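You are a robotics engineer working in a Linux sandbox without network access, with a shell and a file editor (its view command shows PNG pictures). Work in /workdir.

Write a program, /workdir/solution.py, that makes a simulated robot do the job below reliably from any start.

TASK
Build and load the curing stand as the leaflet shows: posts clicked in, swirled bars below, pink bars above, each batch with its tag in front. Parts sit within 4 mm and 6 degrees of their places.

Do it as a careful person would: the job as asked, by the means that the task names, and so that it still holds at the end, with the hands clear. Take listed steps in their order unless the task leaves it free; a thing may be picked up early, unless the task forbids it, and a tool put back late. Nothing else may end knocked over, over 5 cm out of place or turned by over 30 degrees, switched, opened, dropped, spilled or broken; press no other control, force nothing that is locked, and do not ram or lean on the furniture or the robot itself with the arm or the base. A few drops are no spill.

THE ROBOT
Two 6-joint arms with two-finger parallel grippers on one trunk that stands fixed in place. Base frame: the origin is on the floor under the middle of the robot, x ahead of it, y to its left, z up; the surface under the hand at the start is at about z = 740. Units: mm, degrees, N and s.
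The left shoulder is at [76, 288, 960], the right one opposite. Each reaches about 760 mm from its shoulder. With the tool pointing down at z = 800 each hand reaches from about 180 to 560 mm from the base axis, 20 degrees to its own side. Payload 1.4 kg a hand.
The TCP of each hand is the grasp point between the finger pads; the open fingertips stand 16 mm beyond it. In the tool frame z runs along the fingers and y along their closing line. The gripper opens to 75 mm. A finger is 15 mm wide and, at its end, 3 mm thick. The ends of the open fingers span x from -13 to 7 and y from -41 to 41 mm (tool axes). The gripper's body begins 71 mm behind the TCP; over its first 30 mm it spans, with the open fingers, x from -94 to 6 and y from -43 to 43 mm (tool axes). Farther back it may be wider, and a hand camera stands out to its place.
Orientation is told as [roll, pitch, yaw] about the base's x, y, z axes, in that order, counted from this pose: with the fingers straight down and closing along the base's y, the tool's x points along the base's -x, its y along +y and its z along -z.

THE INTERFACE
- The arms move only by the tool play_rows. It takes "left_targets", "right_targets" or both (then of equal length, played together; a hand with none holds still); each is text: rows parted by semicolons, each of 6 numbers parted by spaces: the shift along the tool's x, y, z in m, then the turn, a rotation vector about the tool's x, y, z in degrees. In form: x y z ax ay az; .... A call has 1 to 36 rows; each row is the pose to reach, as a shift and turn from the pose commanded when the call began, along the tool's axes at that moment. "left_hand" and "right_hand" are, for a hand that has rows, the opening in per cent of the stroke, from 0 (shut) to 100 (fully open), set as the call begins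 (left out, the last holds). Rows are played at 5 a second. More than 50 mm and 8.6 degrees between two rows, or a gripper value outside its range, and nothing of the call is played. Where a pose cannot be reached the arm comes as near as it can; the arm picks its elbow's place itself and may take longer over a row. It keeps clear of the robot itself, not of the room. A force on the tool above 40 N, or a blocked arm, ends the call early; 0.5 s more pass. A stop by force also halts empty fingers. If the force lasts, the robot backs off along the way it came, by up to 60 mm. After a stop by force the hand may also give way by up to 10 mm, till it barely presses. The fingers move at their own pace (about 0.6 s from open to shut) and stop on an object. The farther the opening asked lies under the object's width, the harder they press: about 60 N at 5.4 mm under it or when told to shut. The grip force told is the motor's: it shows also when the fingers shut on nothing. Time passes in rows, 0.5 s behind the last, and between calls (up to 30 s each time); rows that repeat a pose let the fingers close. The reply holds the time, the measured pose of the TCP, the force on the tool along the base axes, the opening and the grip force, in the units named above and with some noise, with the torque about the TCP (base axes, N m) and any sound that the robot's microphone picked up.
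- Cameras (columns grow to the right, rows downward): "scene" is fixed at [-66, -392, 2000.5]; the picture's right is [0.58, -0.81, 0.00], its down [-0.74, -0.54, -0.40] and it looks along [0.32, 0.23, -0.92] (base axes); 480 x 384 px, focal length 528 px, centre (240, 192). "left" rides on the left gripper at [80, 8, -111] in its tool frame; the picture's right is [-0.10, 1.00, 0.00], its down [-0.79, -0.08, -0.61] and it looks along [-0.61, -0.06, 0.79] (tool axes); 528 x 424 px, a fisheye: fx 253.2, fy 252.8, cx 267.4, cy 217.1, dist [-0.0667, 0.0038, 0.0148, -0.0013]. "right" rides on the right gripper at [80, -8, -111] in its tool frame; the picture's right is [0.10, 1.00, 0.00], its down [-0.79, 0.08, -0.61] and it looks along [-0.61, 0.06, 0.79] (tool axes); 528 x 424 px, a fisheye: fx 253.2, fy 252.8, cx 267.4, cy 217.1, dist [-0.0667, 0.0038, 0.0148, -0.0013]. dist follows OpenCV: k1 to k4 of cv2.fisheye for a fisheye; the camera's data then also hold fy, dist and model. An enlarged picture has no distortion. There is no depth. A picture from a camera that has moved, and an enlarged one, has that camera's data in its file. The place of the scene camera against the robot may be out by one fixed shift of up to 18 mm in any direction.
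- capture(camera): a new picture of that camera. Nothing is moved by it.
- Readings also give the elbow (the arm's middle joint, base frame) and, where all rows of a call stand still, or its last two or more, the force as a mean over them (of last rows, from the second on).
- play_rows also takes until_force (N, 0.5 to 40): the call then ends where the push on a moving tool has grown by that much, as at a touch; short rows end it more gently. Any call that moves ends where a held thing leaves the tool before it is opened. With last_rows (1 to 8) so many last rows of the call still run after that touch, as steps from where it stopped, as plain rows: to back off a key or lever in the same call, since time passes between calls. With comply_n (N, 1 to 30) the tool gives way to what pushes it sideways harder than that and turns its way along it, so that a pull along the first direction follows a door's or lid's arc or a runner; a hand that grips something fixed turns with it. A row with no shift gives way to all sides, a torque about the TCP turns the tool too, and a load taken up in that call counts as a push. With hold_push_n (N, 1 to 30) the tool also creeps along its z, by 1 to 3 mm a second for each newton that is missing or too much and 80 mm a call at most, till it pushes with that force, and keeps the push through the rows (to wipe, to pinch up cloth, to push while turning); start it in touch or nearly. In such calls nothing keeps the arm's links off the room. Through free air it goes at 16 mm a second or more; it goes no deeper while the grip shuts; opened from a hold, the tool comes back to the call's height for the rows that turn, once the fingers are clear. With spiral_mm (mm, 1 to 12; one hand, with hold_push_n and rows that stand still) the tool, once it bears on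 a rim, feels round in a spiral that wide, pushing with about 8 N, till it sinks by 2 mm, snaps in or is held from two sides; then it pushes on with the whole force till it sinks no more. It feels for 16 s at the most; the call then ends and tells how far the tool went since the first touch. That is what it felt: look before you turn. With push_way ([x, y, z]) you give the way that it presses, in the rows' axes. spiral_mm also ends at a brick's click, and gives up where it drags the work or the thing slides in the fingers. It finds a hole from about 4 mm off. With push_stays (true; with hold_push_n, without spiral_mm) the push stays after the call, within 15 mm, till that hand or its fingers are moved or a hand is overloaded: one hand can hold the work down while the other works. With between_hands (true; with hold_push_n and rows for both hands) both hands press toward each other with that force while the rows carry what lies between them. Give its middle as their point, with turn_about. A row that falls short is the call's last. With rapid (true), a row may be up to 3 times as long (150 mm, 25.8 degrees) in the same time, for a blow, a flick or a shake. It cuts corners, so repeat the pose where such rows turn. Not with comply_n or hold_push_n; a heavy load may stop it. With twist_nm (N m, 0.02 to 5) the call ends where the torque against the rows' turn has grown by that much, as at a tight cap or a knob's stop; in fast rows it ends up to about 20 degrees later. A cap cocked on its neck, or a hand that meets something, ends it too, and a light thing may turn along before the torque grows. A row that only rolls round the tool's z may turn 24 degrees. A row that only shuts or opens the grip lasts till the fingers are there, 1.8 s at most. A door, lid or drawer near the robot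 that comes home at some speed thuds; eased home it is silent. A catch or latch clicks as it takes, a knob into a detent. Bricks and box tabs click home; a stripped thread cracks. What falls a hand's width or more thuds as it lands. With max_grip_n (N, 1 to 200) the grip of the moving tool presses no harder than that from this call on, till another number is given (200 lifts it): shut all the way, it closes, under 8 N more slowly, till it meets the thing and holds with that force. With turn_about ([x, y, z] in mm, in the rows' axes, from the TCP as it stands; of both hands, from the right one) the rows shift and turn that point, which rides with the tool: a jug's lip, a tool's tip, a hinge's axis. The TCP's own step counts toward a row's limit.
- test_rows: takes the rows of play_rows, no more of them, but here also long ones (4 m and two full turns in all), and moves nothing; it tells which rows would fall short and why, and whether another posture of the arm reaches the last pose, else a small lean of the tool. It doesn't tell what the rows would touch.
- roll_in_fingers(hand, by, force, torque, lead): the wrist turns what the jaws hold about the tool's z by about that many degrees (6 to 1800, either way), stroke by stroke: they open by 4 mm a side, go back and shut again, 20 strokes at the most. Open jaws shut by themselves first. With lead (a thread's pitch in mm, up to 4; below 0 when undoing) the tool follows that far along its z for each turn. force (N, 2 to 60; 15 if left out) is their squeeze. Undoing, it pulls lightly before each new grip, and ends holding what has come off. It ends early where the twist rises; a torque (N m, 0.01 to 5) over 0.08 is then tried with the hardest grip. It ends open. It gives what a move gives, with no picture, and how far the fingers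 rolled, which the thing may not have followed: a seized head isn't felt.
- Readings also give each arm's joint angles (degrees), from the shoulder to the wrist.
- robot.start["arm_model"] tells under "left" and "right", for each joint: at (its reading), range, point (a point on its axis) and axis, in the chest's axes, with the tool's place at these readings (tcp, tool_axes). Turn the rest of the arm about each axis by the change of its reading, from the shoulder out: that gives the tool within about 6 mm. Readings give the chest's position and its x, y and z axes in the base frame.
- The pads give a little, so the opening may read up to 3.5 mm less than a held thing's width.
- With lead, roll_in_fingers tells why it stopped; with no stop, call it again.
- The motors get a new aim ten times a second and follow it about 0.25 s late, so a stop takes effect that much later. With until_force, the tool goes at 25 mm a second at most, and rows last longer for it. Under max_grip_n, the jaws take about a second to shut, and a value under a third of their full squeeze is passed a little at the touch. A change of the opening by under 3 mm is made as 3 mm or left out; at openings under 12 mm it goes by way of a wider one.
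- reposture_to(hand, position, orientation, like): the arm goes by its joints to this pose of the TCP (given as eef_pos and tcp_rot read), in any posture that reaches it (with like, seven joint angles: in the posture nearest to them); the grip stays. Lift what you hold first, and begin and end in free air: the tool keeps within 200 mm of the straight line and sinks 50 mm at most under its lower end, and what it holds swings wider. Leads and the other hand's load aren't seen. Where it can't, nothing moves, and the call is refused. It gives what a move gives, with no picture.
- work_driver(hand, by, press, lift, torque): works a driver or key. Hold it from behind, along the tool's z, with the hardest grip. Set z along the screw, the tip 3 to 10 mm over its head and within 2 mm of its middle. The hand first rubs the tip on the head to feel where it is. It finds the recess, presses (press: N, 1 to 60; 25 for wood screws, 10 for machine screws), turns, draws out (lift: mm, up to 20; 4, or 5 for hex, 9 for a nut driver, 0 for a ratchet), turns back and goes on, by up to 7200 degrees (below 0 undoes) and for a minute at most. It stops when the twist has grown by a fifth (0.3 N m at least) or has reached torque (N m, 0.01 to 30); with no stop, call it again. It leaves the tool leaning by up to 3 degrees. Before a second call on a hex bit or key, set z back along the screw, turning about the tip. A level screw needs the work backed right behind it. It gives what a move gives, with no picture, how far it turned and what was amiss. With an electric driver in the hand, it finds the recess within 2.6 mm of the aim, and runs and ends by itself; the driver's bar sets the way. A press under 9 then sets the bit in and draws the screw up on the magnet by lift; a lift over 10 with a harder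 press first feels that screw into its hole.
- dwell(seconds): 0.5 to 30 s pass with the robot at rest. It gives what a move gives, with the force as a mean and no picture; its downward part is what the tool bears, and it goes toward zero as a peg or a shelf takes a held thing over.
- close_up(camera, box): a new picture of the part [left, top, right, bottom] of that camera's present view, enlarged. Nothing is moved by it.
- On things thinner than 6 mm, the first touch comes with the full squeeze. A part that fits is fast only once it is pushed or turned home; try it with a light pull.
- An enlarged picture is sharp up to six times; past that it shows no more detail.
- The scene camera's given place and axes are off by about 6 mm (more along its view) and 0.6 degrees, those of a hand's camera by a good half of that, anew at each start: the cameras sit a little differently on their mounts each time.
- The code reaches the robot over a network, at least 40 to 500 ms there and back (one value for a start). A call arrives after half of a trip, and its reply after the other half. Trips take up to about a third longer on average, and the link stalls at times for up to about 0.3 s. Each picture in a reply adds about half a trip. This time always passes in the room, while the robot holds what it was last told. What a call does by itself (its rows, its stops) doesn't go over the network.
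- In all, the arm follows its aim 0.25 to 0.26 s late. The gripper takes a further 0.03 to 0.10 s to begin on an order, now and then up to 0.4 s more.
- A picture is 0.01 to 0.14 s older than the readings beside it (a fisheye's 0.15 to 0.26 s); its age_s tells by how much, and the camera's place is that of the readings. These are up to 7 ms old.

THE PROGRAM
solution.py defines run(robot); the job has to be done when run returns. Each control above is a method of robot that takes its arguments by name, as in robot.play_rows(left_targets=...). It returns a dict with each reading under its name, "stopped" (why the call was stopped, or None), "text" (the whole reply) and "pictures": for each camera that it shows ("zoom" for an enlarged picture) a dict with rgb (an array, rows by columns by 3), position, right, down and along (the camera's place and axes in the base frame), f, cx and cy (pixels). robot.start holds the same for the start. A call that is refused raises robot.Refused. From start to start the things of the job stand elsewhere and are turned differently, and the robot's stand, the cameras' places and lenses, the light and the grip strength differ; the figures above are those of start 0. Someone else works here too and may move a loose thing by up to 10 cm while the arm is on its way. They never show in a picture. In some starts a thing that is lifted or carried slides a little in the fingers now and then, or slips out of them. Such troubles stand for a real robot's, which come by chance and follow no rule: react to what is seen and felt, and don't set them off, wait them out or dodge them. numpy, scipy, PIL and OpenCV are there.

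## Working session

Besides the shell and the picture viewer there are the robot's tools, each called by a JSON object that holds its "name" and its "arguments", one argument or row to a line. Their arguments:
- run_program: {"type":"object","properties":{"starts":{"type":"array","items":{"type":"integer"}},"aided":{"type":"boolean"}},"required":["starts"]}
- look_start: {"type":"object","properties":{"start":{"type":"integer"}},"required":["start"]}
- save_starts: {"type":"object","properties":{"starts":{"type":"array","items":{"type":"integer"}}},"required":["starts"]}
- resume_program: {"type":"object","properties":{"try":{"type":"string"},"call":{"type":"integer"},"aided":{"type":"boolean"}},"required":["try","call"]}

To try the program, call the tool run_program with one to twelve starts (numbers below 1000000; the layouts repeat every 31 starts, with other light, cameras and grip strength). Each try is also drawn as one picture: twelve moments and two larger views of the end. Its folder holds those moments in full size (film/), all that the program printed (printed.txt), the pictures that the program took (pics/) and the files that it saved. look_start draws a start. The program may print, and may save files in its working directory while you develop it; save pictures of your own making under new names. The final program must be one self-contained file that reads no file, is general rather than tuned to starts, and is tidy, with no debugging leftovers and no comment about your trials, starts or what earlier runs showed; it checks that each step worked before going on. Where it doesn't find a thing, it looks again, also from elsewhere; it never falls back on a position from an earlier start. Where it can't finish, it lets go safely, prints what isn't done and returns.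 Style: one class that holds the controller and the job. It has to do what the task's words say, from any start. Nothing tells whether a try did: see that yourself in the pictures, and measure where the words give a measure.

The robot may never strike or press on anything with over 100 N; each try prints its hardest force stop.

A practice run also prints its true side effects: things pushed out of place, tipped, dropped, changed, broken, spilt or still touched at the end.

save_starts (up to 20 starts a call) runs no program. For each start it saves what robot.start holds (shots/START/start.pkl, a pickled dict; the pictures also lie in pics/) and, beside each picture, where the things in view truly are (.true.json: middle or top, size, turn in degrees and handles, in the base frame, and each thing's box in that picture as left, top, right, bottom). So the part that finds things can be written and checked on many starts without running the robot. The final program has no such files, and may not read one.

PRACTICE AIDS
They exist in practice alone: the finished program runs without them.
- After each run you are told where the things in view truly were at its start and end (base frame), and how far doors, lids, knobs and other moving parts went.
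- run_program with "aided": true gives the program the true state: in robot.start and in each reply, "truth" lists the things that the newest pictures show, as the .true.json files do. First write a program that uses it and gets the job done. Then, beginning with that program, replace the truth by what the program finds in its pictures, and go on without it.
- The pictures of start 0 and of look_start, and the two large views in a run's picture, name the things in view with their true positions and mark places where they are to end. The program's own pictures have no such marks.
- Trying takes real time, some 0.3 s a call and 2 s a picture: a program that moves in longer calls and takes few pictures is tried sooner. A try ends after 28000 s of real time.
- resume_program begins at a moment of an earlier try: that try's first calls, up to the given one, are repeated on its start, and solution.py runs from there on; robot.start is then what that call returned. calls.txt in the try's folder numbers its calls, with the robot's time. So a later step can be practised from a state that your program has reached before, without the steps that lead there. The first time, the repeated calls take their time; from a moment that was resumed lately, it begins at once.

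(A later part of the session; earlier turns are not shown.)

```bash
cd /workdir; sed -n 238,400p parts/f_job.py
```

```text
        step = offset(inv(plan.taking) @ plan.turn, inv(self.true_pose(hand)) @ part.T @ plan.turn) * [1, 0, 1, 0, 1, 0]
        self.set_fingers(hand, 0, style.force)
        self.note('closed', self.opening(hand), self.reply[hand + '_grip_force'])
        excess = self.opening(hand) - style.width
        if plan.brushing or not -0.5 * style.width < excess < (1 if 'bar' in part.kind else 2):
            if 'bar' in part.kind and part.base is self.table and -4 < excess < 8:
                self.draw_out(plan)
            part.failed.append(plan.taking)
            self.set_fingers(hand, plan.opening)
            self.glide(hand, [pick(style.clear)], 15)
            raise Trouble('the fingers have no good hold of the %s' % part.kind, part)
        plan.source, from_table, part.origin = pick(), part.base is self.table, (part.base, part.seat)
        part.hand, part.grip, part.base, part.done = hand, nudged(inv(plan.grasp), step), None, False
        if part.kind == 'swirled bar':
            view = self.look(hand)
            if from_table:
                self.find_foot(view, part)
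            self.learn_stripes(view, part)
        overhang = TRUNK_FRONT + 3 - min(apply(part.T, skin(*box, 100))[:, 0].min() for box in BOXES[part.kind])
        ahead, rises = (overhang + 5, (8, style.depth + 10)) if overhang > 0 else (0, (style.depth + 10,))
        self.glide(hand, [pose((ahead, 0, rise)) @ plan.source for rise in rises], 8)       # clear of the trunk's edge first

    def draw_out(self, plan):
        """Shifts a bar that leaning fingers pinch askew away from the trunk and its neighbours, to be taken squarely there."""
        hand, bar, start = plan.hand, plan.part, self.true_pose(plan.hand)
        carried, others = np.r_[self.loaded_hand(bar, inv(start) @ bar.T), hand_points(plan.opening)], self.neighbours(bar)

        def leeway(step):
            return gap(apply(pose(step + (0, 0, 8)) @ start, carried), plan.others)

        def room(step):
            place = bar.T[:3, 3] + step
            return gap(place[None], others, 120.0) + 3 * min(place[0] - TRUNK_FRONT, 90)

        steps = [rz(way) @ (far, 0, 0) for far, way in product((30, 22, 15, 10), range(0, 360, 30))]
        least = min(4, leeway(np.zeros(3)))
        free = [s for s in steps if min(leeway(s), leeway(s / 2)) >= least and self.reaches(hand, pose(s) @ start, 1)]
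        step = max(free, key=room, default=np.zeros(3))
        self.glide(hand, [pose(share * step + (0, 0, z)) @ start for share, z in ((0, 3), (1, 3), (1, 0))], 8)
        self.set_at(bar, self.table, pose(step) @ bar.T)
        self.note('drawn', step, self.opening(hand))

    def hover(self, part, mouth):
        """The tool's pose from which the shoulder alone would swing the held part down to a pose."""
        return self.swung(part.hand, mouth @ inv(part.grip), HOVER)

    @staticmethod
    def mouth(kind, seat):
        """Where a part enters its seat; a post leans, so that the hole's rim guides the edge of its peg."""
        style = STYLES[kind]
        if kind == 'post':
            return seat @ pose((-POST_SHORT, 0, 0), ry(POST_LEAN)) @ pose((0, 0, style.foot))
        return raised(seat, style.depth)

    def line_up(self, part, base, mouth, slack):
        """Steers the held part, by sight, over the mouth of its seat."""
        hand = part.hand
        for k in range(6):
            view = self.look(hand)
            if view.support.get(base.kind, 0) < 0.5:
                raise Trouble('the %s is not where it was' % base.kind, base)
            hover = self.hover(part, self.sight(view, part, base, True) @ mouth)
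            tip = apply(part.grip, (0, 0, -part.style.foot))
            miss = self.misses(hand, self.read_pose(hand, hover), tip, True)[0]
            self.note('miss', miss)
            if k and (np.abs(miss) < 1.3 * slack).all():
                return
            if np.linalg.norm(miss * [1, 1, 0.5, 2, 2, 2]) > 12:
                self.travel(hand, raised(hover, 6))
            else:
                self.trim(hand, hover, slack, tip, True)

    def miss(self, part, T):
        """How far the held part is from a pose by the readings."""
        return offset(T, self.true_pose(part.hand) @ part.grip)

    def land(self, part, base, mouth):
        """Swings the lined-up part down and says whether it has entered.

        Resting on the rim it is at a known height, which shows how far its distance from the camera was misjudged."""
        hand, before = part.hand, np.inf
        for _ in range(3):
            self.swing(hand, min(-7 - self.miss(part, base.T @ mouth)[2], -5))
            view = self.capture(hand)
            under = self.sight(view, part, base)
            miss = self.miss(part, under @ mouth)
            flex = miss[2] - self.miss(part, base.T @ mouth)[2]
            self.note('in', self.miss(part, base.T @ mouth), 'seen', miss, self.reply[hand + '_wrist_force'])
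            if miss[2] < -3:
                return np.abs(miss[3:5]).max() < 5 and np.abs(miss[:2]).max() < (3 if part.style.narrow else 6)
            if flex > (0.8 if part.style.narrow else 1.6) or before - 0.7 < miss[2] < 4:
                ray = self.foot(part) - (view.tool @ view.mount)[:3, 3]
                if part.style.narrow and miss[2] < 7:
                    part.grip = inv(view.tool) @ pose(-ray * miss[2] / ray[2]) @ view.tool @ part.grip
                break
            before = miss[2]
        return False

    def feel_in(self, post, place):
        """Lands the leaning post, slides it on till its peg catches in the hole and rights it; says whether it has sunk in."""
        hand = post.hand
        for _ in range(3):
            height = self.foot(post)[2] - place[2, 3]
            if height < 0.3:
                break
            self.swing(hand, -4 - height)
        q, start, ahead = self.angles(hand), self.foot(post), place[:3, 0]
        way = unit(ahead @ self.misses(hand, self.reading(hand), apply(post.grip, (0, 0, -PEG_DOWN)), False)[1][:3, 3:5])
        leads = [friction(q) * np.r_[0, 1, 0, way + 1.2 * rock * way[::-1] * [1, -1], 0] for rock in (0, 1, 1, -1, -1, 0)]
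        for force in (1.0, 1.5, 2.0, 2.5, 3.0):
            self.play(hand, [self.aim_for(hand, q, lead, force * ahead - [0, 0, 3]) for lead in leads])
            self.note('slid', force, apply(inv(place), start), (self.foot(post) - start) @ place[:3, :3])
            if (self.foot(post) - start) @ ahead > 2.5:
                break
        upright = pose(self.foot(post) + [0, 0, PEG_DOWN - 3], place[:3, :3])
        self.glide(hand, [upright @ inv(post.grip)], 2.5, push=0.5 * ahead - [0, 0, 5])
        miss = self.miss(post, self.sight(self.capture(hand), post, self.bottom) @ inv(self.bottom.T) @ place)
        self.note('in', self.miss(post, place), 'seen', miss, self.reply[hand + '_wrist_force'])
        return miss[2] < PEG_DOWN - 4 and np.linalg.norm(miss[:2]) < 5

    def click_home(self, post, place):
        """Presses a post that stands in its hole, ever harder, till it clicks."""
        hand = post.hand
        self.glide(hand, [place @ inv(post.grip)], 6)
        self.note('down', self.miss(post, place), self.reply[hand + '_wrist_force'])
        q, force = self.angles(hand), 0
        for more in (10, 17, 21, 25, 29, 33):
            pressed = self.press(hand, q, np.r_[np.linspace(force, more, 4)[1:], more, more])
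            force, clicked = more, 'snap' in self.reply['text']
            self.note('press', force, self.miss(post, place), self.reply[hand + '_wrist_force'], clicked)
            if clicked or not pressed:
                break
        if pressed:
            self.press(hand, self.angles(hand), np.linspace(force, 0, 6)[1:])
        return clicked

    def put(self, part, base, seat):
        """Lands the held part lightly on its seat, time and again and ever farther from the middle, until it goes in."""
        hand, style, mouth = part.hand, part.style, self.mouth(part.kind, seat)
        self.travel(hand, raised(self.hover(part, base.T @ mouth), 6))
        if 'tag' in part.kind:
            self.gauge(part)
        outward = unit((seat[:3, 3] - apply(inv(base.T), shoulder(hand)))[:2])
        for x, y, yaw in SEARCH * style.stride + np.r_[style.ahead * outward, 0]:
            self.line_up(part, base, nudged(mouth, np.array([x, y, 0, 0, 0, yaw])), style.slack)
            if part.kind == 'post':
                if self.feel_in(part, base.T @ seat) and self.click_home(part, base.T @ seat):
                    return
            elif self.land(part, base, mouth) and self.lower(part, base, seat):
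                return
            height = self.miss(part, base.T @ mouth)[2]
            if height < -4 or part.kind == 'post':
                self.glide(hand, [raised(self.true_pose(hand), HOVER + 4 - height)], 10)
            else:
                self.swing(hand, max(HOVER + 2 - height, 5))
        raise Trouble('the %s does not go in' % part.kind)

    def stand(self, tag, seat):
        """Sets a tag down between the barely open fingers, and rights it with them till it is seen to stand by itself."""
        hand = tag.hand
        self.travel(hand, raised(self.table.T @ seat, 16) @ inv(tag.grip))
        for height in (8, 1.5):
            self.look(hand)
```

```bash
cd /workdir; cat parts/e_job.py; sed -n 1,75p parts/c_seeing.py
```

```text
    # ------------------------------------------------------------ finding the parts

    def look_from(self, hand, place, yaw=0.0, tilt=0.0, opening=None):
        """A view from a place, or from the nearest one toward the resting place that the arm reaches."""
        T = pose(place, tool_turn(yaw, tilt))
        for _ in range(40):
            if self.reaches(hand, T, 8):
                break
            T = nudged(T, np.r_[8 * unit((REST[hand][:3, 3] - T[:3, 3]) * [1, 1, 0]), 0, 0, 0])
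        self.travel(hand, T, opening)
        return self.capture(hand)

    def survey_shelves(self, hand):
        """Finds the shelves as if their holders were in front, and says of each how much it looks otherwise."""
        first = self.view_from(hand, self.robot.start['pictures'][hand])
        first.opening = self.robot.start[hand + '_opening']
        middle = 0.0 if self.bottom.T is None else self.bottom.T[1, 3]
        for x, y in ((340, 50), (320, -70), (320, 160), (400, 50), (270, 50)):
            view = self.look_from(hand, (x, middle + y * SIDE[hand], 985), opening=75)
            if self.calibrate([first, view]) > 0.7:
                self.adopt(view, self.find_shelves(view))
                if view.support.get('bottom shelf', 0) > 0.7 and self.green.T is not None:
                    return np.array([self.holder_side(view, shelf) for shelf in (self.bottom, self.green)])
        raise Trouble('the shelves were not found')

    def survey_rack(self, hand):
        for x, y in ((45, 70), (20, 0), (60, 130)):
            view = self.look_from(hand, (*apply(self.bottom.T, (x, y * SIDE[hand], 0))[:2], 915), tilt=22)
            self.register(view, least=0.7)
            if 'bottom shelf' not in view.support:
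                self.adopt(view, self.find_shelves(view))
            if view.support.get('bottom shelf', 0) >= 0.7:
                if self.rack.T is None and (guess := self.find_rack(view)):
                    self.adopt(view, guess)
                if self.rack.T is not None:
                    return view
        raise Trouble('the rack was not found')

    def survey_bars(self, kind, hand):
        """Looks along the table on the hand's side, and further afield while bars are missing."""
        bars, views = [part for part in self.parts if plain(part.kind) == kind and not part.done], []
        for bar in bars:
            bar.T = bar.stripes = None
        for y, xs in ((215, (70, -60, -180)), (310, (-150, -30, 70)), (120, (100, -30, -160))):
            for x in xs:
                place = self.bottom.T[:2, 3] + (x, y * SIDE[hand])
                views.append(self.look_from(hand, (*place, 915 if y > 200 else 960), -80 * SIDE[hand], opening=75))
                self.register(views[-1])
            for wanted in [kind] + ['flat ' + kind] * (len(views) > 3):
                start = pose((410, self.bottom.T[1, 3] + (y + 35) * SIDE[hand], TABLE + STYLES[wanted].foot))
                core, spread = BOXES[wanted][0, 1] - 3, 2.5 * LYING * [1, 1, 1, 1, 1, 5]
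                for support, seen, T in self.candidates(views, wanted, start, (270, 150), spread) if bars else ():
                    if bars and seen == wanted and not self.occupied(apply(T, lattice(-core, core, 12))):
                        self.note('bar', wanted, support, T[:2, 3], heading(T))
                        self.rename(bars[-1], wanted)
                        self.set_at(bars.pop(), self.table, T)
            if not bars:
                return
        raise Trouble('a %s was not found' % kind, bars[0])

    def views_round(self, hand, place, distance):
        """Views toward a place and round it, from farther off or leaning where there is no room or reach above it."""
        bearing = np.degrees(np.arctan2(*(place - shoulder(hand))[1::-1]))
        for x, y, turn in ((0, 0, 0), (0, 70, -45), (0, -70, 45), (70, 0, 0), (-70, 0, 0)):
            tools = (pose(place + (x, y, 0), tool_turn(bearing + turn, tilt)) @ pose((0, 0, -distance - more))
                     for more, tilt in product((0, 40, 80), (0, -10, 10, -20, 20, 30, 40, 50)))
            tool = next((T for T in tools if self.reaches(hand, T)
                         and self.clearance(hand, T, hand_points(75), self.obstacles()) > 18), None)
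            if tool is not None:
                self.travel(hand, tool, None if self.held(hand) else 75)
                yield self.look(hand)

    def refind_mark(self, mark, hand):
        """Looks for a shelf or the rack that has been moved or has fallen."""
        others = [other.T[:3, 3] for other in self.marks if other is not mark]
        levels = [TABLE + (RACK[2] if mark is self.rack else 0)]
        if mark is self.green and mark.T[2, 3] > TABLE + POST_BODY:
            levels.append(TABLE + SHELF_TOP + POST_BODY)
        for view in self.views_round(hand, mark.T[:3, 3], 235):
            so_far = view.support.get(mark.kind, 0)
            if so_far < 0.92:
                starts = [pose((*mark.T[:2, 3], z), rz(heading(mark.T))) for z in levels]
                trials = [T for start in starts
                          for T in self.search([view], mark.kind, start, (200, 140), np.arange(-45, 46, 3), 14)]
                fits = [(*self.fit([view], mark, T, [4, 4, 3, 1.5, 1.5, 1.5]), T[2, 3]) for T in trials
                        if np.linalg.norm(others - T[:3, 3], axis=1).min() > 70]
                T, support, z = max(fits, key=lambda fit: fit[1] * len(self.showing(view, mark, fit[0])) ** 0.5,
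                                    default=(None, 0, 0))
                self.note('refind', mark.kind, support, None if T is None else offset(mark.T, T))
                if support > max(so_far + 0.07, 0.5):
                    mark.T = pose((*T[:2, 3], z), rz(heading(T)))
                    self.doubt(mark, 50 * LYING, afresh=True)
                    self.carry_along()
                    self.register(view, {mark.kind: T})
            if view.support.get(mark.kind, 0) >= 0.75:
                return
        raise Trouble('the %s was not found again' % mark.kind)

    def refind_part(self, part, hand):
        """Looks for a part that has been moved or has fallen: where it was, on the table, on the shelves and propped up."""
        if part.base is self.rack and len(part.failed) < 2:
            return self.refind_mark(self.rack, hand)
        last, views, name, loose, propped = part.T, [], plain(part.kind), (2.5, 2.5, 4, 6, 4, 2.5), (4, 4, 5, 10, 10, 4)
        home, seat = (part.base, part.seat) if part.base else part.origin
        part.T = part.stripes = None
        kinds = [posture + name for posture in POSTURES if posture + name in BOXES and name != 'post']
        grounds = [(kind, self.table, TABLE, (2.5, 2.5, 0.01, 0.01, 1, 2.5)) for kind in kinds]
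        if name in SOAPS:
            grounds += [(kind, shelf, shelf.T[2, 3] + z, loose)
                        for shelf in (self.bottom, self.green) for kind, z in zip(kinds, (12, SHELF_TOP))]
            grounds += [(kind, self.table, TABLE + 9, propped) for kind in kinds]
        if name in TAGS:
            tops = [TABLE + 2 * RACK[2]] + [shelf.T[2, 3] + POCKET_FLOOR + 2 * BAR[2] for shelf in (self.bottom, self.green)]
            grounds += [(name, self.rack, tops[0], loose)] + [(kinds[1], self.table, z, propped) for z in tops]
        for view in self.views_round(hand, np.r_[last[:2, 3], TABLE + part.style.foot], 160):
            views.append(view)
            if len(views) < 3:
                continue
            fits = [self.fit(views, part, raised(home.T @ seat, z), loose) for z in (0, 6)]
            found = [(support * (name == 'post' or sunk(part.kind, T) < 4), part.kind, home, T) for T, support in fits]
            for wanted, base, z, spread in grounds:
                if max(item[0] for item in found) < 0.9:
                    start = pose((*last[:2, 3], z + STYLES[wanted].foot), rz(heading(last)))
                    found += [(support - 0.06 * (z > TABLE), kind, base, T)
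                              for support, kind, T in self.candidates(views, wanted, start, (150, 150), spread)
                              if kind == wanted and (base is self.table or over_shelf(base.T, T))]
            support, kind, base, T = max(found, key=lambda item: item[0])
            self.note('refound', kind, support, T[:3, 3], heading(T), [(f[1], round(float(f[0]), 2)) for f in found])
            if support > PROOF[name] + 0.05:
                self.rename(part, kind)
                reverse = part.style is FLAT_TAG_STYLE and self.print_side(views, T) < 0
                return self.set_at(part, base, T @ pose(R=rz(180 * reverse)))
        if name not in SOAPS:
            raise Trouble('the %s was not found again' % name)
        self.survey_bars(name, 'left' if name == BATCH['left'] else 'right')

    @staticmethod
    def rename(part, kind):
        if kind != part.kind:
            part.kind, part.style, part.failed = kind, STYLES[kind], []

    def of_kind(self, kind):
        return [part for part in self.parts if part.kind == kind and part.T is not None]

    @staticmethod
    def set_in(part, base, seat):
        part.T, part.base, part.seat = base.T @ seat, base, seat

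    def set_at(self, part, base, T):
        self.set_in(part, base, inv(base.T) @ T)

    def survey(self):
        backward, rack_views = 0, []
        self.rest()
        for hand in ('left', 'right'):
            backward += self.survey_shelves(hand)
            rack_views.append(self.survey_rack(hand))
            if hand == 'left':
                self.pin_table()
                for y in RACK_POSTS:
                    self.set_in(self.new_part('post'), self.rack, pose((0, y, RACK[2] - 2)))
            for _ in POCKETS:
                self.new_part(BATCH[hand])
            self.survey_bars(BATCH[hand], hand)
        seats = [pose((0, y, 15)) for y in RACK_TAGS]
        face = lattice((-1.5, -20, 0), (-1.5, 20, 16), 4)
        seats.sort(key=lambda seat: np.median(self.colours(rack_views, self.rack.T @ seat, face) @ PINK[:3]))
        for kind, seat in zip(TAGS, seats):
            self.set_in(self.new_part(kind), self.rack, seat)
        self.note('holder', backward)
        for shelf, vote in zip((self.bottom, self.green), backward):
            shelf.T = shelf.T @ pose(R=rz(180 * (vote > 0.3)))
        self.fence()

    def fence(self):
        """Keeps the hands off the leaflet, which leans back behind all the parts, and off the next workplace."""
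        foot = max(self.rack.T[0, 3] + 50, *(part.T[0, 3] + 15 for part in self.parts))
        leaflet = pose((foot, self.bottom.T[1, 3], TABLE), ry(30)), np.array([((0, -300, 40), (60, 300, 330))], float)
        next_door = pose(self.bottom.T[:3, 3]), np.array([((-260, -700, 0), (200, -415, 70))], float)
        self.keep_out[:0] = [leaflet, next_door]


# ---------------------------------------------------------------- the controller and the job

# What the filter holds for an arm: joint offsets, their change with reach and height, a shift of the
# shoulder, a turn of the tool, and a rest that holds only near the latest picture.
ARM_SPREAD = np.r_[0.7, [2.0] * 5, [0.3] * 6, 2, 2, 3, [0.3] * 3, [1.3] * 3, [0.3] * 3]
ARM_STATES = len(ARM_SPREAD)
ASTRAY = np.array([7, 7, 5, 0.5, 0.5, 0.5])             # how far a stretched or hindered arm may be off besides
LYING = np.array([1, 1, 0.003, 0.001, 0.001, 0.2])      # relative freedom of a thing on a level support
MAP_STEP = 2.0
STIFFNESS = np.array([80, 80, 80, 12, 12, 12])          # of the joints, in N m per radian
PULSE_GAIN = 0.6        # a pulse moves a joint by this share of what it asks beyond the friction
LOST_AIM = np.diag(np.array([3, 3, 3, 0.7, 0.7, 0.7]) ** 2)     # doubt about the commanded pose at the start or after a stop
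MOUNT_DOUBT = np.diag(np.array([3.5, 3, 4, 0.25, 0.25, 0.25]) ** 2)       # about a camera's place on its hand
REACHES = (22, 5, 4, 3, 2, 2, 2)        # pixels scanned in the rounds of a fit; the first is a rough search

REST = {hand: pose((300, 420 * SIDE[hand], 970), DOWN) for hand in SIDE}
# How a part is handled:
#   width, weight, foot     its width between the fingers, its weight, how far its underside lies below its origin
#   height, force           where in its frame it is gripped, and how hard
#   clear, depth, room      how far the fingers rise to clear it, how deep it sits, the room wanted round the fingers
#   slack                   the miss allowed over its seat
#   spread, play            how far it may be off when seen anew where it stood, and in the fingers
#   ahead, stride           how far it draws back toward the shoulder as it lands; the steps in which its seat is sought
#   narrow                  whether its seat takes enlarged pictures; in these it may be off by fine, or by one of the mixups
BAR_STYLE = Bag(width=28, weight=1.3, height=13, force=30, clear=42, depth=9, foot=BAR[2], room=4,
                slack=np.array([0.9, 0.7, 2.5, 1.5, 1.2, 0.6]), spread=np.array([2.5, 2.5, 0.75, 0.25, 0.25, 2]),
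                play=np.array([2, 0.4, 3, 0.4, 2.5, 0.4]), ahead=1.8, stride=(2.0, 1.2, 1.2), narrow=False)
TAG_STYLE = Bag(width=50, weight=0, height=13, force=15, clear=34, depth=12, foot=TAG[2], room=2.5,
                slack=np.array([0.3, 0.35, 2.5, 1.5, 1.5, 0.5]), spread=np.array([1.5, 1.5, 2, 0.3, 0.5, 1.5]),
                play=np.array([0.03, 0.4, 3, 1.5, 2.5, 0.4]), ahead=0.45, stride=(0.35, 0.5, 1.0),
                fine=np.array([0.03, 0.3, 0.3, 1.5, 1, 1.5]), mixups=[(0, 0, 2.3), (0, 0, -2.3)], narrow=True)
RACKED_STYLE = Bag(**{**vars(TAG_STYLE), 'spread': np.array([1.5, 1.5, 0.3, 0.3, 0.5, 1.5])})      # a tag in the rack
FACE_STYLE = Bag(**{**vars(RACKED_STYLE), 'width': 3, 'force': 10, 'room': 4})    # a tag held by its faces, not by its edges
FLAT_TAG_STYLE = Bag(**{**vars(TAG_STYLE), 'height': -TAG[0], 'foot': TAG[0], 'room': -1.5,
                        'play': np.array([1.5, 0.4, 1, 1, 2, 0.4])})
FLAT_STYLE = Bag(**{**vars(BAR_STYLE), 'width': 60, 'height': 8, 'clear': 45, 'foot': BAR[1]})
TALL_STYLE = Bag(**{**vars(BAR_STYLE), 'height': 24, 'clear': 45, 'foot': BAR[0]})
SHELF_STYLE = Bag(width=16, weight=2.0, height=14, force=200, clear=30, depth=PEG_UP, foot=0, room=1.5,
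                  slack=np.array([0.45, 0.45, 2.5, 0.6, 1.2, 0.2]), spread=None,
                  play=np.array([2, 0.5, 2.5, 1, 2.5, 0.5]), ahead=0, stride=(0.6, 0.8, 0.25), narrow=False)
POST_STYLE = Bag(width=16, weight=0.15, height=POST_BODY - 18, force=200, clear=60, depth=PEG_DOWN, foot=PEG_DOWN, room=4,
                 slack=np.array([0.6, 0.5, 2.5, 1.5, 1.5, 4]), spread=np.array([1.0, 1.0, 0.2, 0.1, 0.1, 0.01]),
                 play=np.array([0.03, 0.4, 3, 0.3, 0.25, 0.01]), ahead=0, stride=(0.7, 0.9, 0),
                 fine=np.array([0.03, 0.3, 0.3, 0.3, 0.25, 0.01]), mixups=[(0, 0, 0), (5, 0, 0), (-5, 0, 0)], narrow=True)
STYLES = {**{posture + soap: style for soap in SOAPS for posture, style in zip(POSTURES, (BAR_STYLE, FLAT_STYLE, TALL_STYLE))},
          **{posture + tag: style for tag in TAGS for posture, style in zip(POSTURES, (TAG_STYLE, FLAT_TAG_STYLE))},
          'post': POST_STYLE, 'bottom shelf': SHELF_STYLE, 'green shelf': SHELF_STYLE}
# The share of its outline that has to be borne out for a part to count as seen.
PROOF = {'swirled bar': 0.7, 'pink bar': 0.66, 'swirl tag': 0.7, 'rose tag': 0.66, 'post': 0.55,
         'bottom shelf': 0.66, 'green shelf': 0.66}
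PARTS = {'swirled bar': 6, 'swirl tag': 1, 'post': 4, 'green shelf': 1, 'pink bar': 6, 'rose tag': 1}
BATCH = dict(zip(SIDE, SOAPS))
# What a plan is asked for, in turn: so much reach and so much room to spare, with grasps that are so awkward.
DEMANDS = ((8, 8, 0), (5, 5, 0), (5, 2.5, 0), (4, 4, 1), (6, 2, 0), (6, 2, 1), (2.5, 2.5, 0), (2, 2, 1), (2, 2, 2),
           (0.5, 0.5, 0), (0.5, 0.5, 1), (0.5, 0.5, 2))
OPENINGS = np.array([8, 10, 13, 16, 20, 24])            # beyond a part's width
GRASP_SLACK = np.array([1.0, 1.0, 2.0, 1.5, 1.5, 1.2])
POST_LEAN, POST_SHORT = 15.0, 0.8       # a post lands leaning ahead by this angle, this far short of the hole's middle
# Where a seat is sought, in strides along x, along y and round z.
SEARCH = np.array([(0, 0, 0), (1, 0, 0), (-1, 0, 0), (0, 0, 1), (0, 0, -1), (2, 0, 0), (-2, 0, 0), (0, 1, 0), (0, -1, 0),
                   (1, -1, 1), (-1, 1, -1), (1, 1, -1), (-1, -1, 1)])
CAGE = 7.0              # an opening within which a tag is free but cannot topple
HOVER = 4.0             # height over a seat's mouth at which a part is lined up


class Trouble(Exception):
    """A step did not work out; missing is the part, if any, that has to be looked for."""

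    def __init__(self, message, missing=None):
        super().__init__(message)
        self.missing = missing


class Job:
```

```bash
cd /workdir; sed -n 395,490p parts/c_seeing.py; sed -n 340,376p parts/b_models.py; cat tdrop.py; cat bench.py
```

```text
            scans = [self.scan(view, shown[i], poses[i], reach) for i in used]
            steps, own = map(np.concatenate, zip(*scans))
            owner = np.repeat(used, [len(shown[i]) for i in used])
            arms = np.array([T[:3, 3] - view.tool[:3, 3] for T in poses])[owner]
            J = np.hstack([-own - np.c_[0 * arms, np.radians(np.cross(arms, own[:, :3]))]]
                          + [own * (owner == i)[:, None] for i in range(len(marks))])
            if reach == REACHES[0]:
                step = step + consensus(steps, J, before)
            else:
                change, after = improvement(steps, J, prior, step)
                step = step + change
        return step, after, [borne_out(steps)[owner == i].mean() if i in used else 0.0 for i in range(len(marks))]

    def colours(self, views, T, points):
        """The colours, from all views that show them, of points given in the frame T."""
        points = apply(T, points)
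        return np.concatenate([sample(v.image, pixels_of(v, points)[None])[0][self.clear_sight(v, points, False)]
                               for v in views])

    def find_shelves(self, view):
        """Poses for the shelves that a view shows well, told apart by their end blocks."""
        guesses = {}
        ends = [(x, y, SHELF_TOP) for x in range(-24, 25, 8) for y in (-158, -150, 150, 158)]
        for T in self.search([view], 'green shelf', pose((380, 0, TABLE)), (220, 260), np.arange(-21, 22, 3), 14):
            T, support = self.fit([view], self.green, T, [4, 4, 5, 2, 2, 1.5])
            dots = self.colours([view], T, ends)
            for kind, fits in (('green shelf', dots[:, 1] > dots[:, 0] + 12), ('bottom shelf', wooden(dots))):
                if len(dots) < 7 or support < 0.45 or fits.mean() < 0.75:
                    continue
                score = support * len(self.showing(view, self.green, T)) ** 0.5
                if score > guesses.get(kind, (0, None))[0]:
                    guesses[kind] = score, T
        return {kind: T for kind, (_, T) in guesses.items()}

    def holder_side(self, view, shelf):
        """Below zero where a view shows a shelf's tag holder as its pose has it, above zero where it shows it opposite."""
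        walls = (lattice((x, -28, SHELF_TOP), (x, 28, SHELF_TOP), 4) for x in (-70, 70))
        near, far = (wooden(self.colours([view], shelf.T, wall)) for wall in walls)
        return (far.sum() + 1) / (len(far) + 2) - (near.sum() + 1) / (len(near) + 2)

    def adopt(self, view, guesses):
        """Registers a view from guessed poses; a landmark that is new or far from its place starts afresh."""
        for mark in self.marks:
            if mark.kind in guesses:
                T, G = guesses[mark.kind], self.error_rows(view.hand, view.read)[:3]
                allowed = 8 + 4 * np.sqrt(np.trace(G @ self.cov @ G.T))
                if mark.T is None or np.linalg.norm(offset(mark.T, T)[:2]) > allowed:
                    mark.T = pose((*T[:2, 3], TABLE + (RACK[2] if mark is self.rack else 0)), rz(heading(T)))
                    self.doubt(mark, 50 * LYING, afresh=True)
        self.register(view, guesses, 0.6)

    def find_rack(self, view):
        start = pose((*apply(self.bottom.T, (120, 0, 0))[:2], TABLE + RACK[2]))
        trials = self.search([view], 'rack', start, (70, 120), np.arange(-15, 16, 2), 4)
        T, support = max((self.fit([view], self.rack, T, 9 * LYING) for T in trials), key=lambda fit: fit[1])
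        return {'rack': T} if support > 0.5 else {}

    def occupied(self, points, but=None):
        """Whether one of the points lies in a known part."""
        return any(inside(points, part.T, BOXES[part.kind]).any() for part in self.parts
                   if part is not but and part.T is not None and part.hand is None)

    def borne_singly(self, views, part, T):
        """The share of a part's outline that the views bear out, where each may be a little off in its own way."""
        shares = [self.fit([view], part, T, (0.7, 0.7, 0.3, 0.1, 0.1, 0.3))[1] for view in views]
        return np.average(shares, weights=[len(self.showing(view, part, T)) + 1e-6 for view in views])

    def print_side(self, views, T):
        """How much darker the big print makes a flat tag toward its +x than toward its -x."""
        bands = [lattice((x - 3, -16, TAG[0]), (x + 3, 16, TAG[0]), 2) for x in (-9, 9)]
        shades = [[self.colours([view], T, band).mean(1) for band in bands] for view in views]
        return np.median([np.log(back.mean() / front.mean()) for back, front in shades if len(back) and len(front)] or 0)

    def candidates(self, views, kind, start, span, spread):
        """(support, kind, pose) of what is shaped like a bar or a tag near start and is no known part, best first."""
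        half, posture, found = BOXES[kind][0, 1], kind[:-len(plain(kind))], []
        core, face = (half - 8).clip(0), (half - (6, 5, 0)).clip(0)
        body, top = lattice(-core, core, 12), lattice(face * [-1, -1, 1], face, 6)

        def looks_like(T):
            """Each view has a vote, since glare may bleach a bar's top in one of them."""
            judge = soap_kind if 'bar' in kind else tag_kind
            votes = [kind] if kind in TAGS else [judge(self.colours([view], T, top)) for view in views]
            return max(filter(None, votes), key=votes.count, default=None)

        for T in self.search(views, kind, start, span, np.arange(-90, 90, 6), 100):
            if not self.occupied(apply(T, body)) and looks_like(T):
                part = Bag(kind=posture + looks_like(T), stripes=None, hand=None)
                T, support = self.fit(views, part, T, spread)
                if support > 0.55 and sunk(kind, T) > 3:
                    T, support = self.fit(views, part, raised(T, sunk(kind, T)), np.multiply(spread, 0.6))
                if support > 0.55 and sunk(kind, T) < 4 and not self.occupied(T[None, :3, 3]) and looks_like(T):
                    found.append((self.borne_singly(views, part, T), posture + looks_like(T), T))
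        return sorted((item for item in found if item[0] > PROOF[plain(item[1])] + 0.05), key=lambda item: -item[0])


def unlike_table(colours):
    """From 0 for the table's plain grey to 1 for what is coloured, dark or white."""
    light = colours.mean(-1)
    coloured = np.ptp(colours, axis=-1) / (0.12 * light.clip(20)) - 0.5
    return np.clip(np.max([coloured, (85 - light) / 20, (light - 185) / 20], 0), 0, 1)


def wooden(colours):
    return colours[:, 0] > colours[:, 2] + 45


def soap_kind(colours):
    """Which soap has a top face of these colours, if any."""
    if len(colours) < 20:
        return None
    if (colours @ PINK[:3] > 0.07 * colours.mean(1)).mean() > 0.6:
        return 'pink bar'
    if (colours @ [1, 0, -1] > 20).mean() > 0.35 and colours.mean(1).std() > 18:
        return 'swirled bar'
    return None


def tag_kind(colours):
    """Which tag has a face of these colours, if any."""
    if len(colours) < 20:
        return None
    red, green, blue = np.log(np.percentile(colours, 75, axis=0).clip(1))
    if blue - green > 0.1 and red - green > 0.2:
        return 'rose tag'
    if 0.05 < green - blue < 0.3 and abs(red - green) < 0.1:
        return 'swirl tag'
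    return None

import sys,glob,re; sys.path.insert(0,'/workdir')
from ld import *
def cases():
    for s in (0,1,2,3,4,5,7,11,13,16,24,26):
        run='069_start%d'%s; L=open('/workdir/runs/%s/log.txt'%run).read().split('\n')
        for i,l in enumerate(L):
            if ' DROP ' in l:
                kind=' '.join(l.split()[3:5]); ns=[]; ckn=None
                for m in L[i+1:]:
                    if 'CHECKPOINT dropped' in m and ckn is None: ckn=int(m.split()[0])
                    if ' look ' in m and ckn: ns.append(int(m.split()[0]))
                    if 'not found again' in m or ' plan ' in m or ' DROP ' in m or len(ns)==5: break
                yield run,kind,ckn,ns,np.array([float(x) for x in re.search(r'\[(.*)\]',l)[1].split()])
if __name__=='__main__':
    ims=[]
    for run,kind,ckn,ns,p in cases():
        j,v=load(run,ns[0]); u=pixels_of(v,np.r_[p[:2],760.]); u=np.clip(u,(90,90),(438,334)).astype(int)
        im=np.clip(v.image[u[1]-90:u[1]+90,u[0]-90:u[0]+90,::-1],0,255).astype(np.uint8); im=cv2.resize(im,(300,300),interpolation=cv2.INTER_CUBIC)
        cv2.putText(im,run[9:]+' '+kind,(3,14),0,.5,(0,255,255)); ims.append(im)
    cv2.imwrite('v/m.jpg',np.vstack([np.hstack(ims[k:k+6]) for k in range(0,24,6)]))
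"""practice only: lets tags fall"""
import sys; sys.path.insert(0,'/workdir')
from dev import *
class Bench(Dev):
    drop=None
    def play(s,hand,aims,opening=None,**k):
        part=s.held(hand); aims=list(aims)
        if s.drop is not None and part and 'tag' in part.kind and len(aims)>18 and s.drop[0]==part.kind:
            d=s.drop[1]; s.drop=None; n=int(d) if d>=1 else int(d*len(aims))
            super().play(hand,aims[:n]); s.note('DROP',part.kind,n,len(aims),(s.true_pose(hand)@part.grip)[:3,3])
            super().play(hand,aims[n:n+3],part.style.width+10); s.set_fingers(hand,0)
        return super().play(hand,aims,opening,**k)
    def when(s):
        if not hasattr(s,'rng'): s.rng=np.random.default_rng(int(abs(s.robot.start['left_eef_pos'][0]*1000+s.robot.start['pictures']['left']['rgb'].sum()))%2**31)
        return 5 if s.rng.random()<0.6 else s.rng.uniform(0.25,0.9)
```

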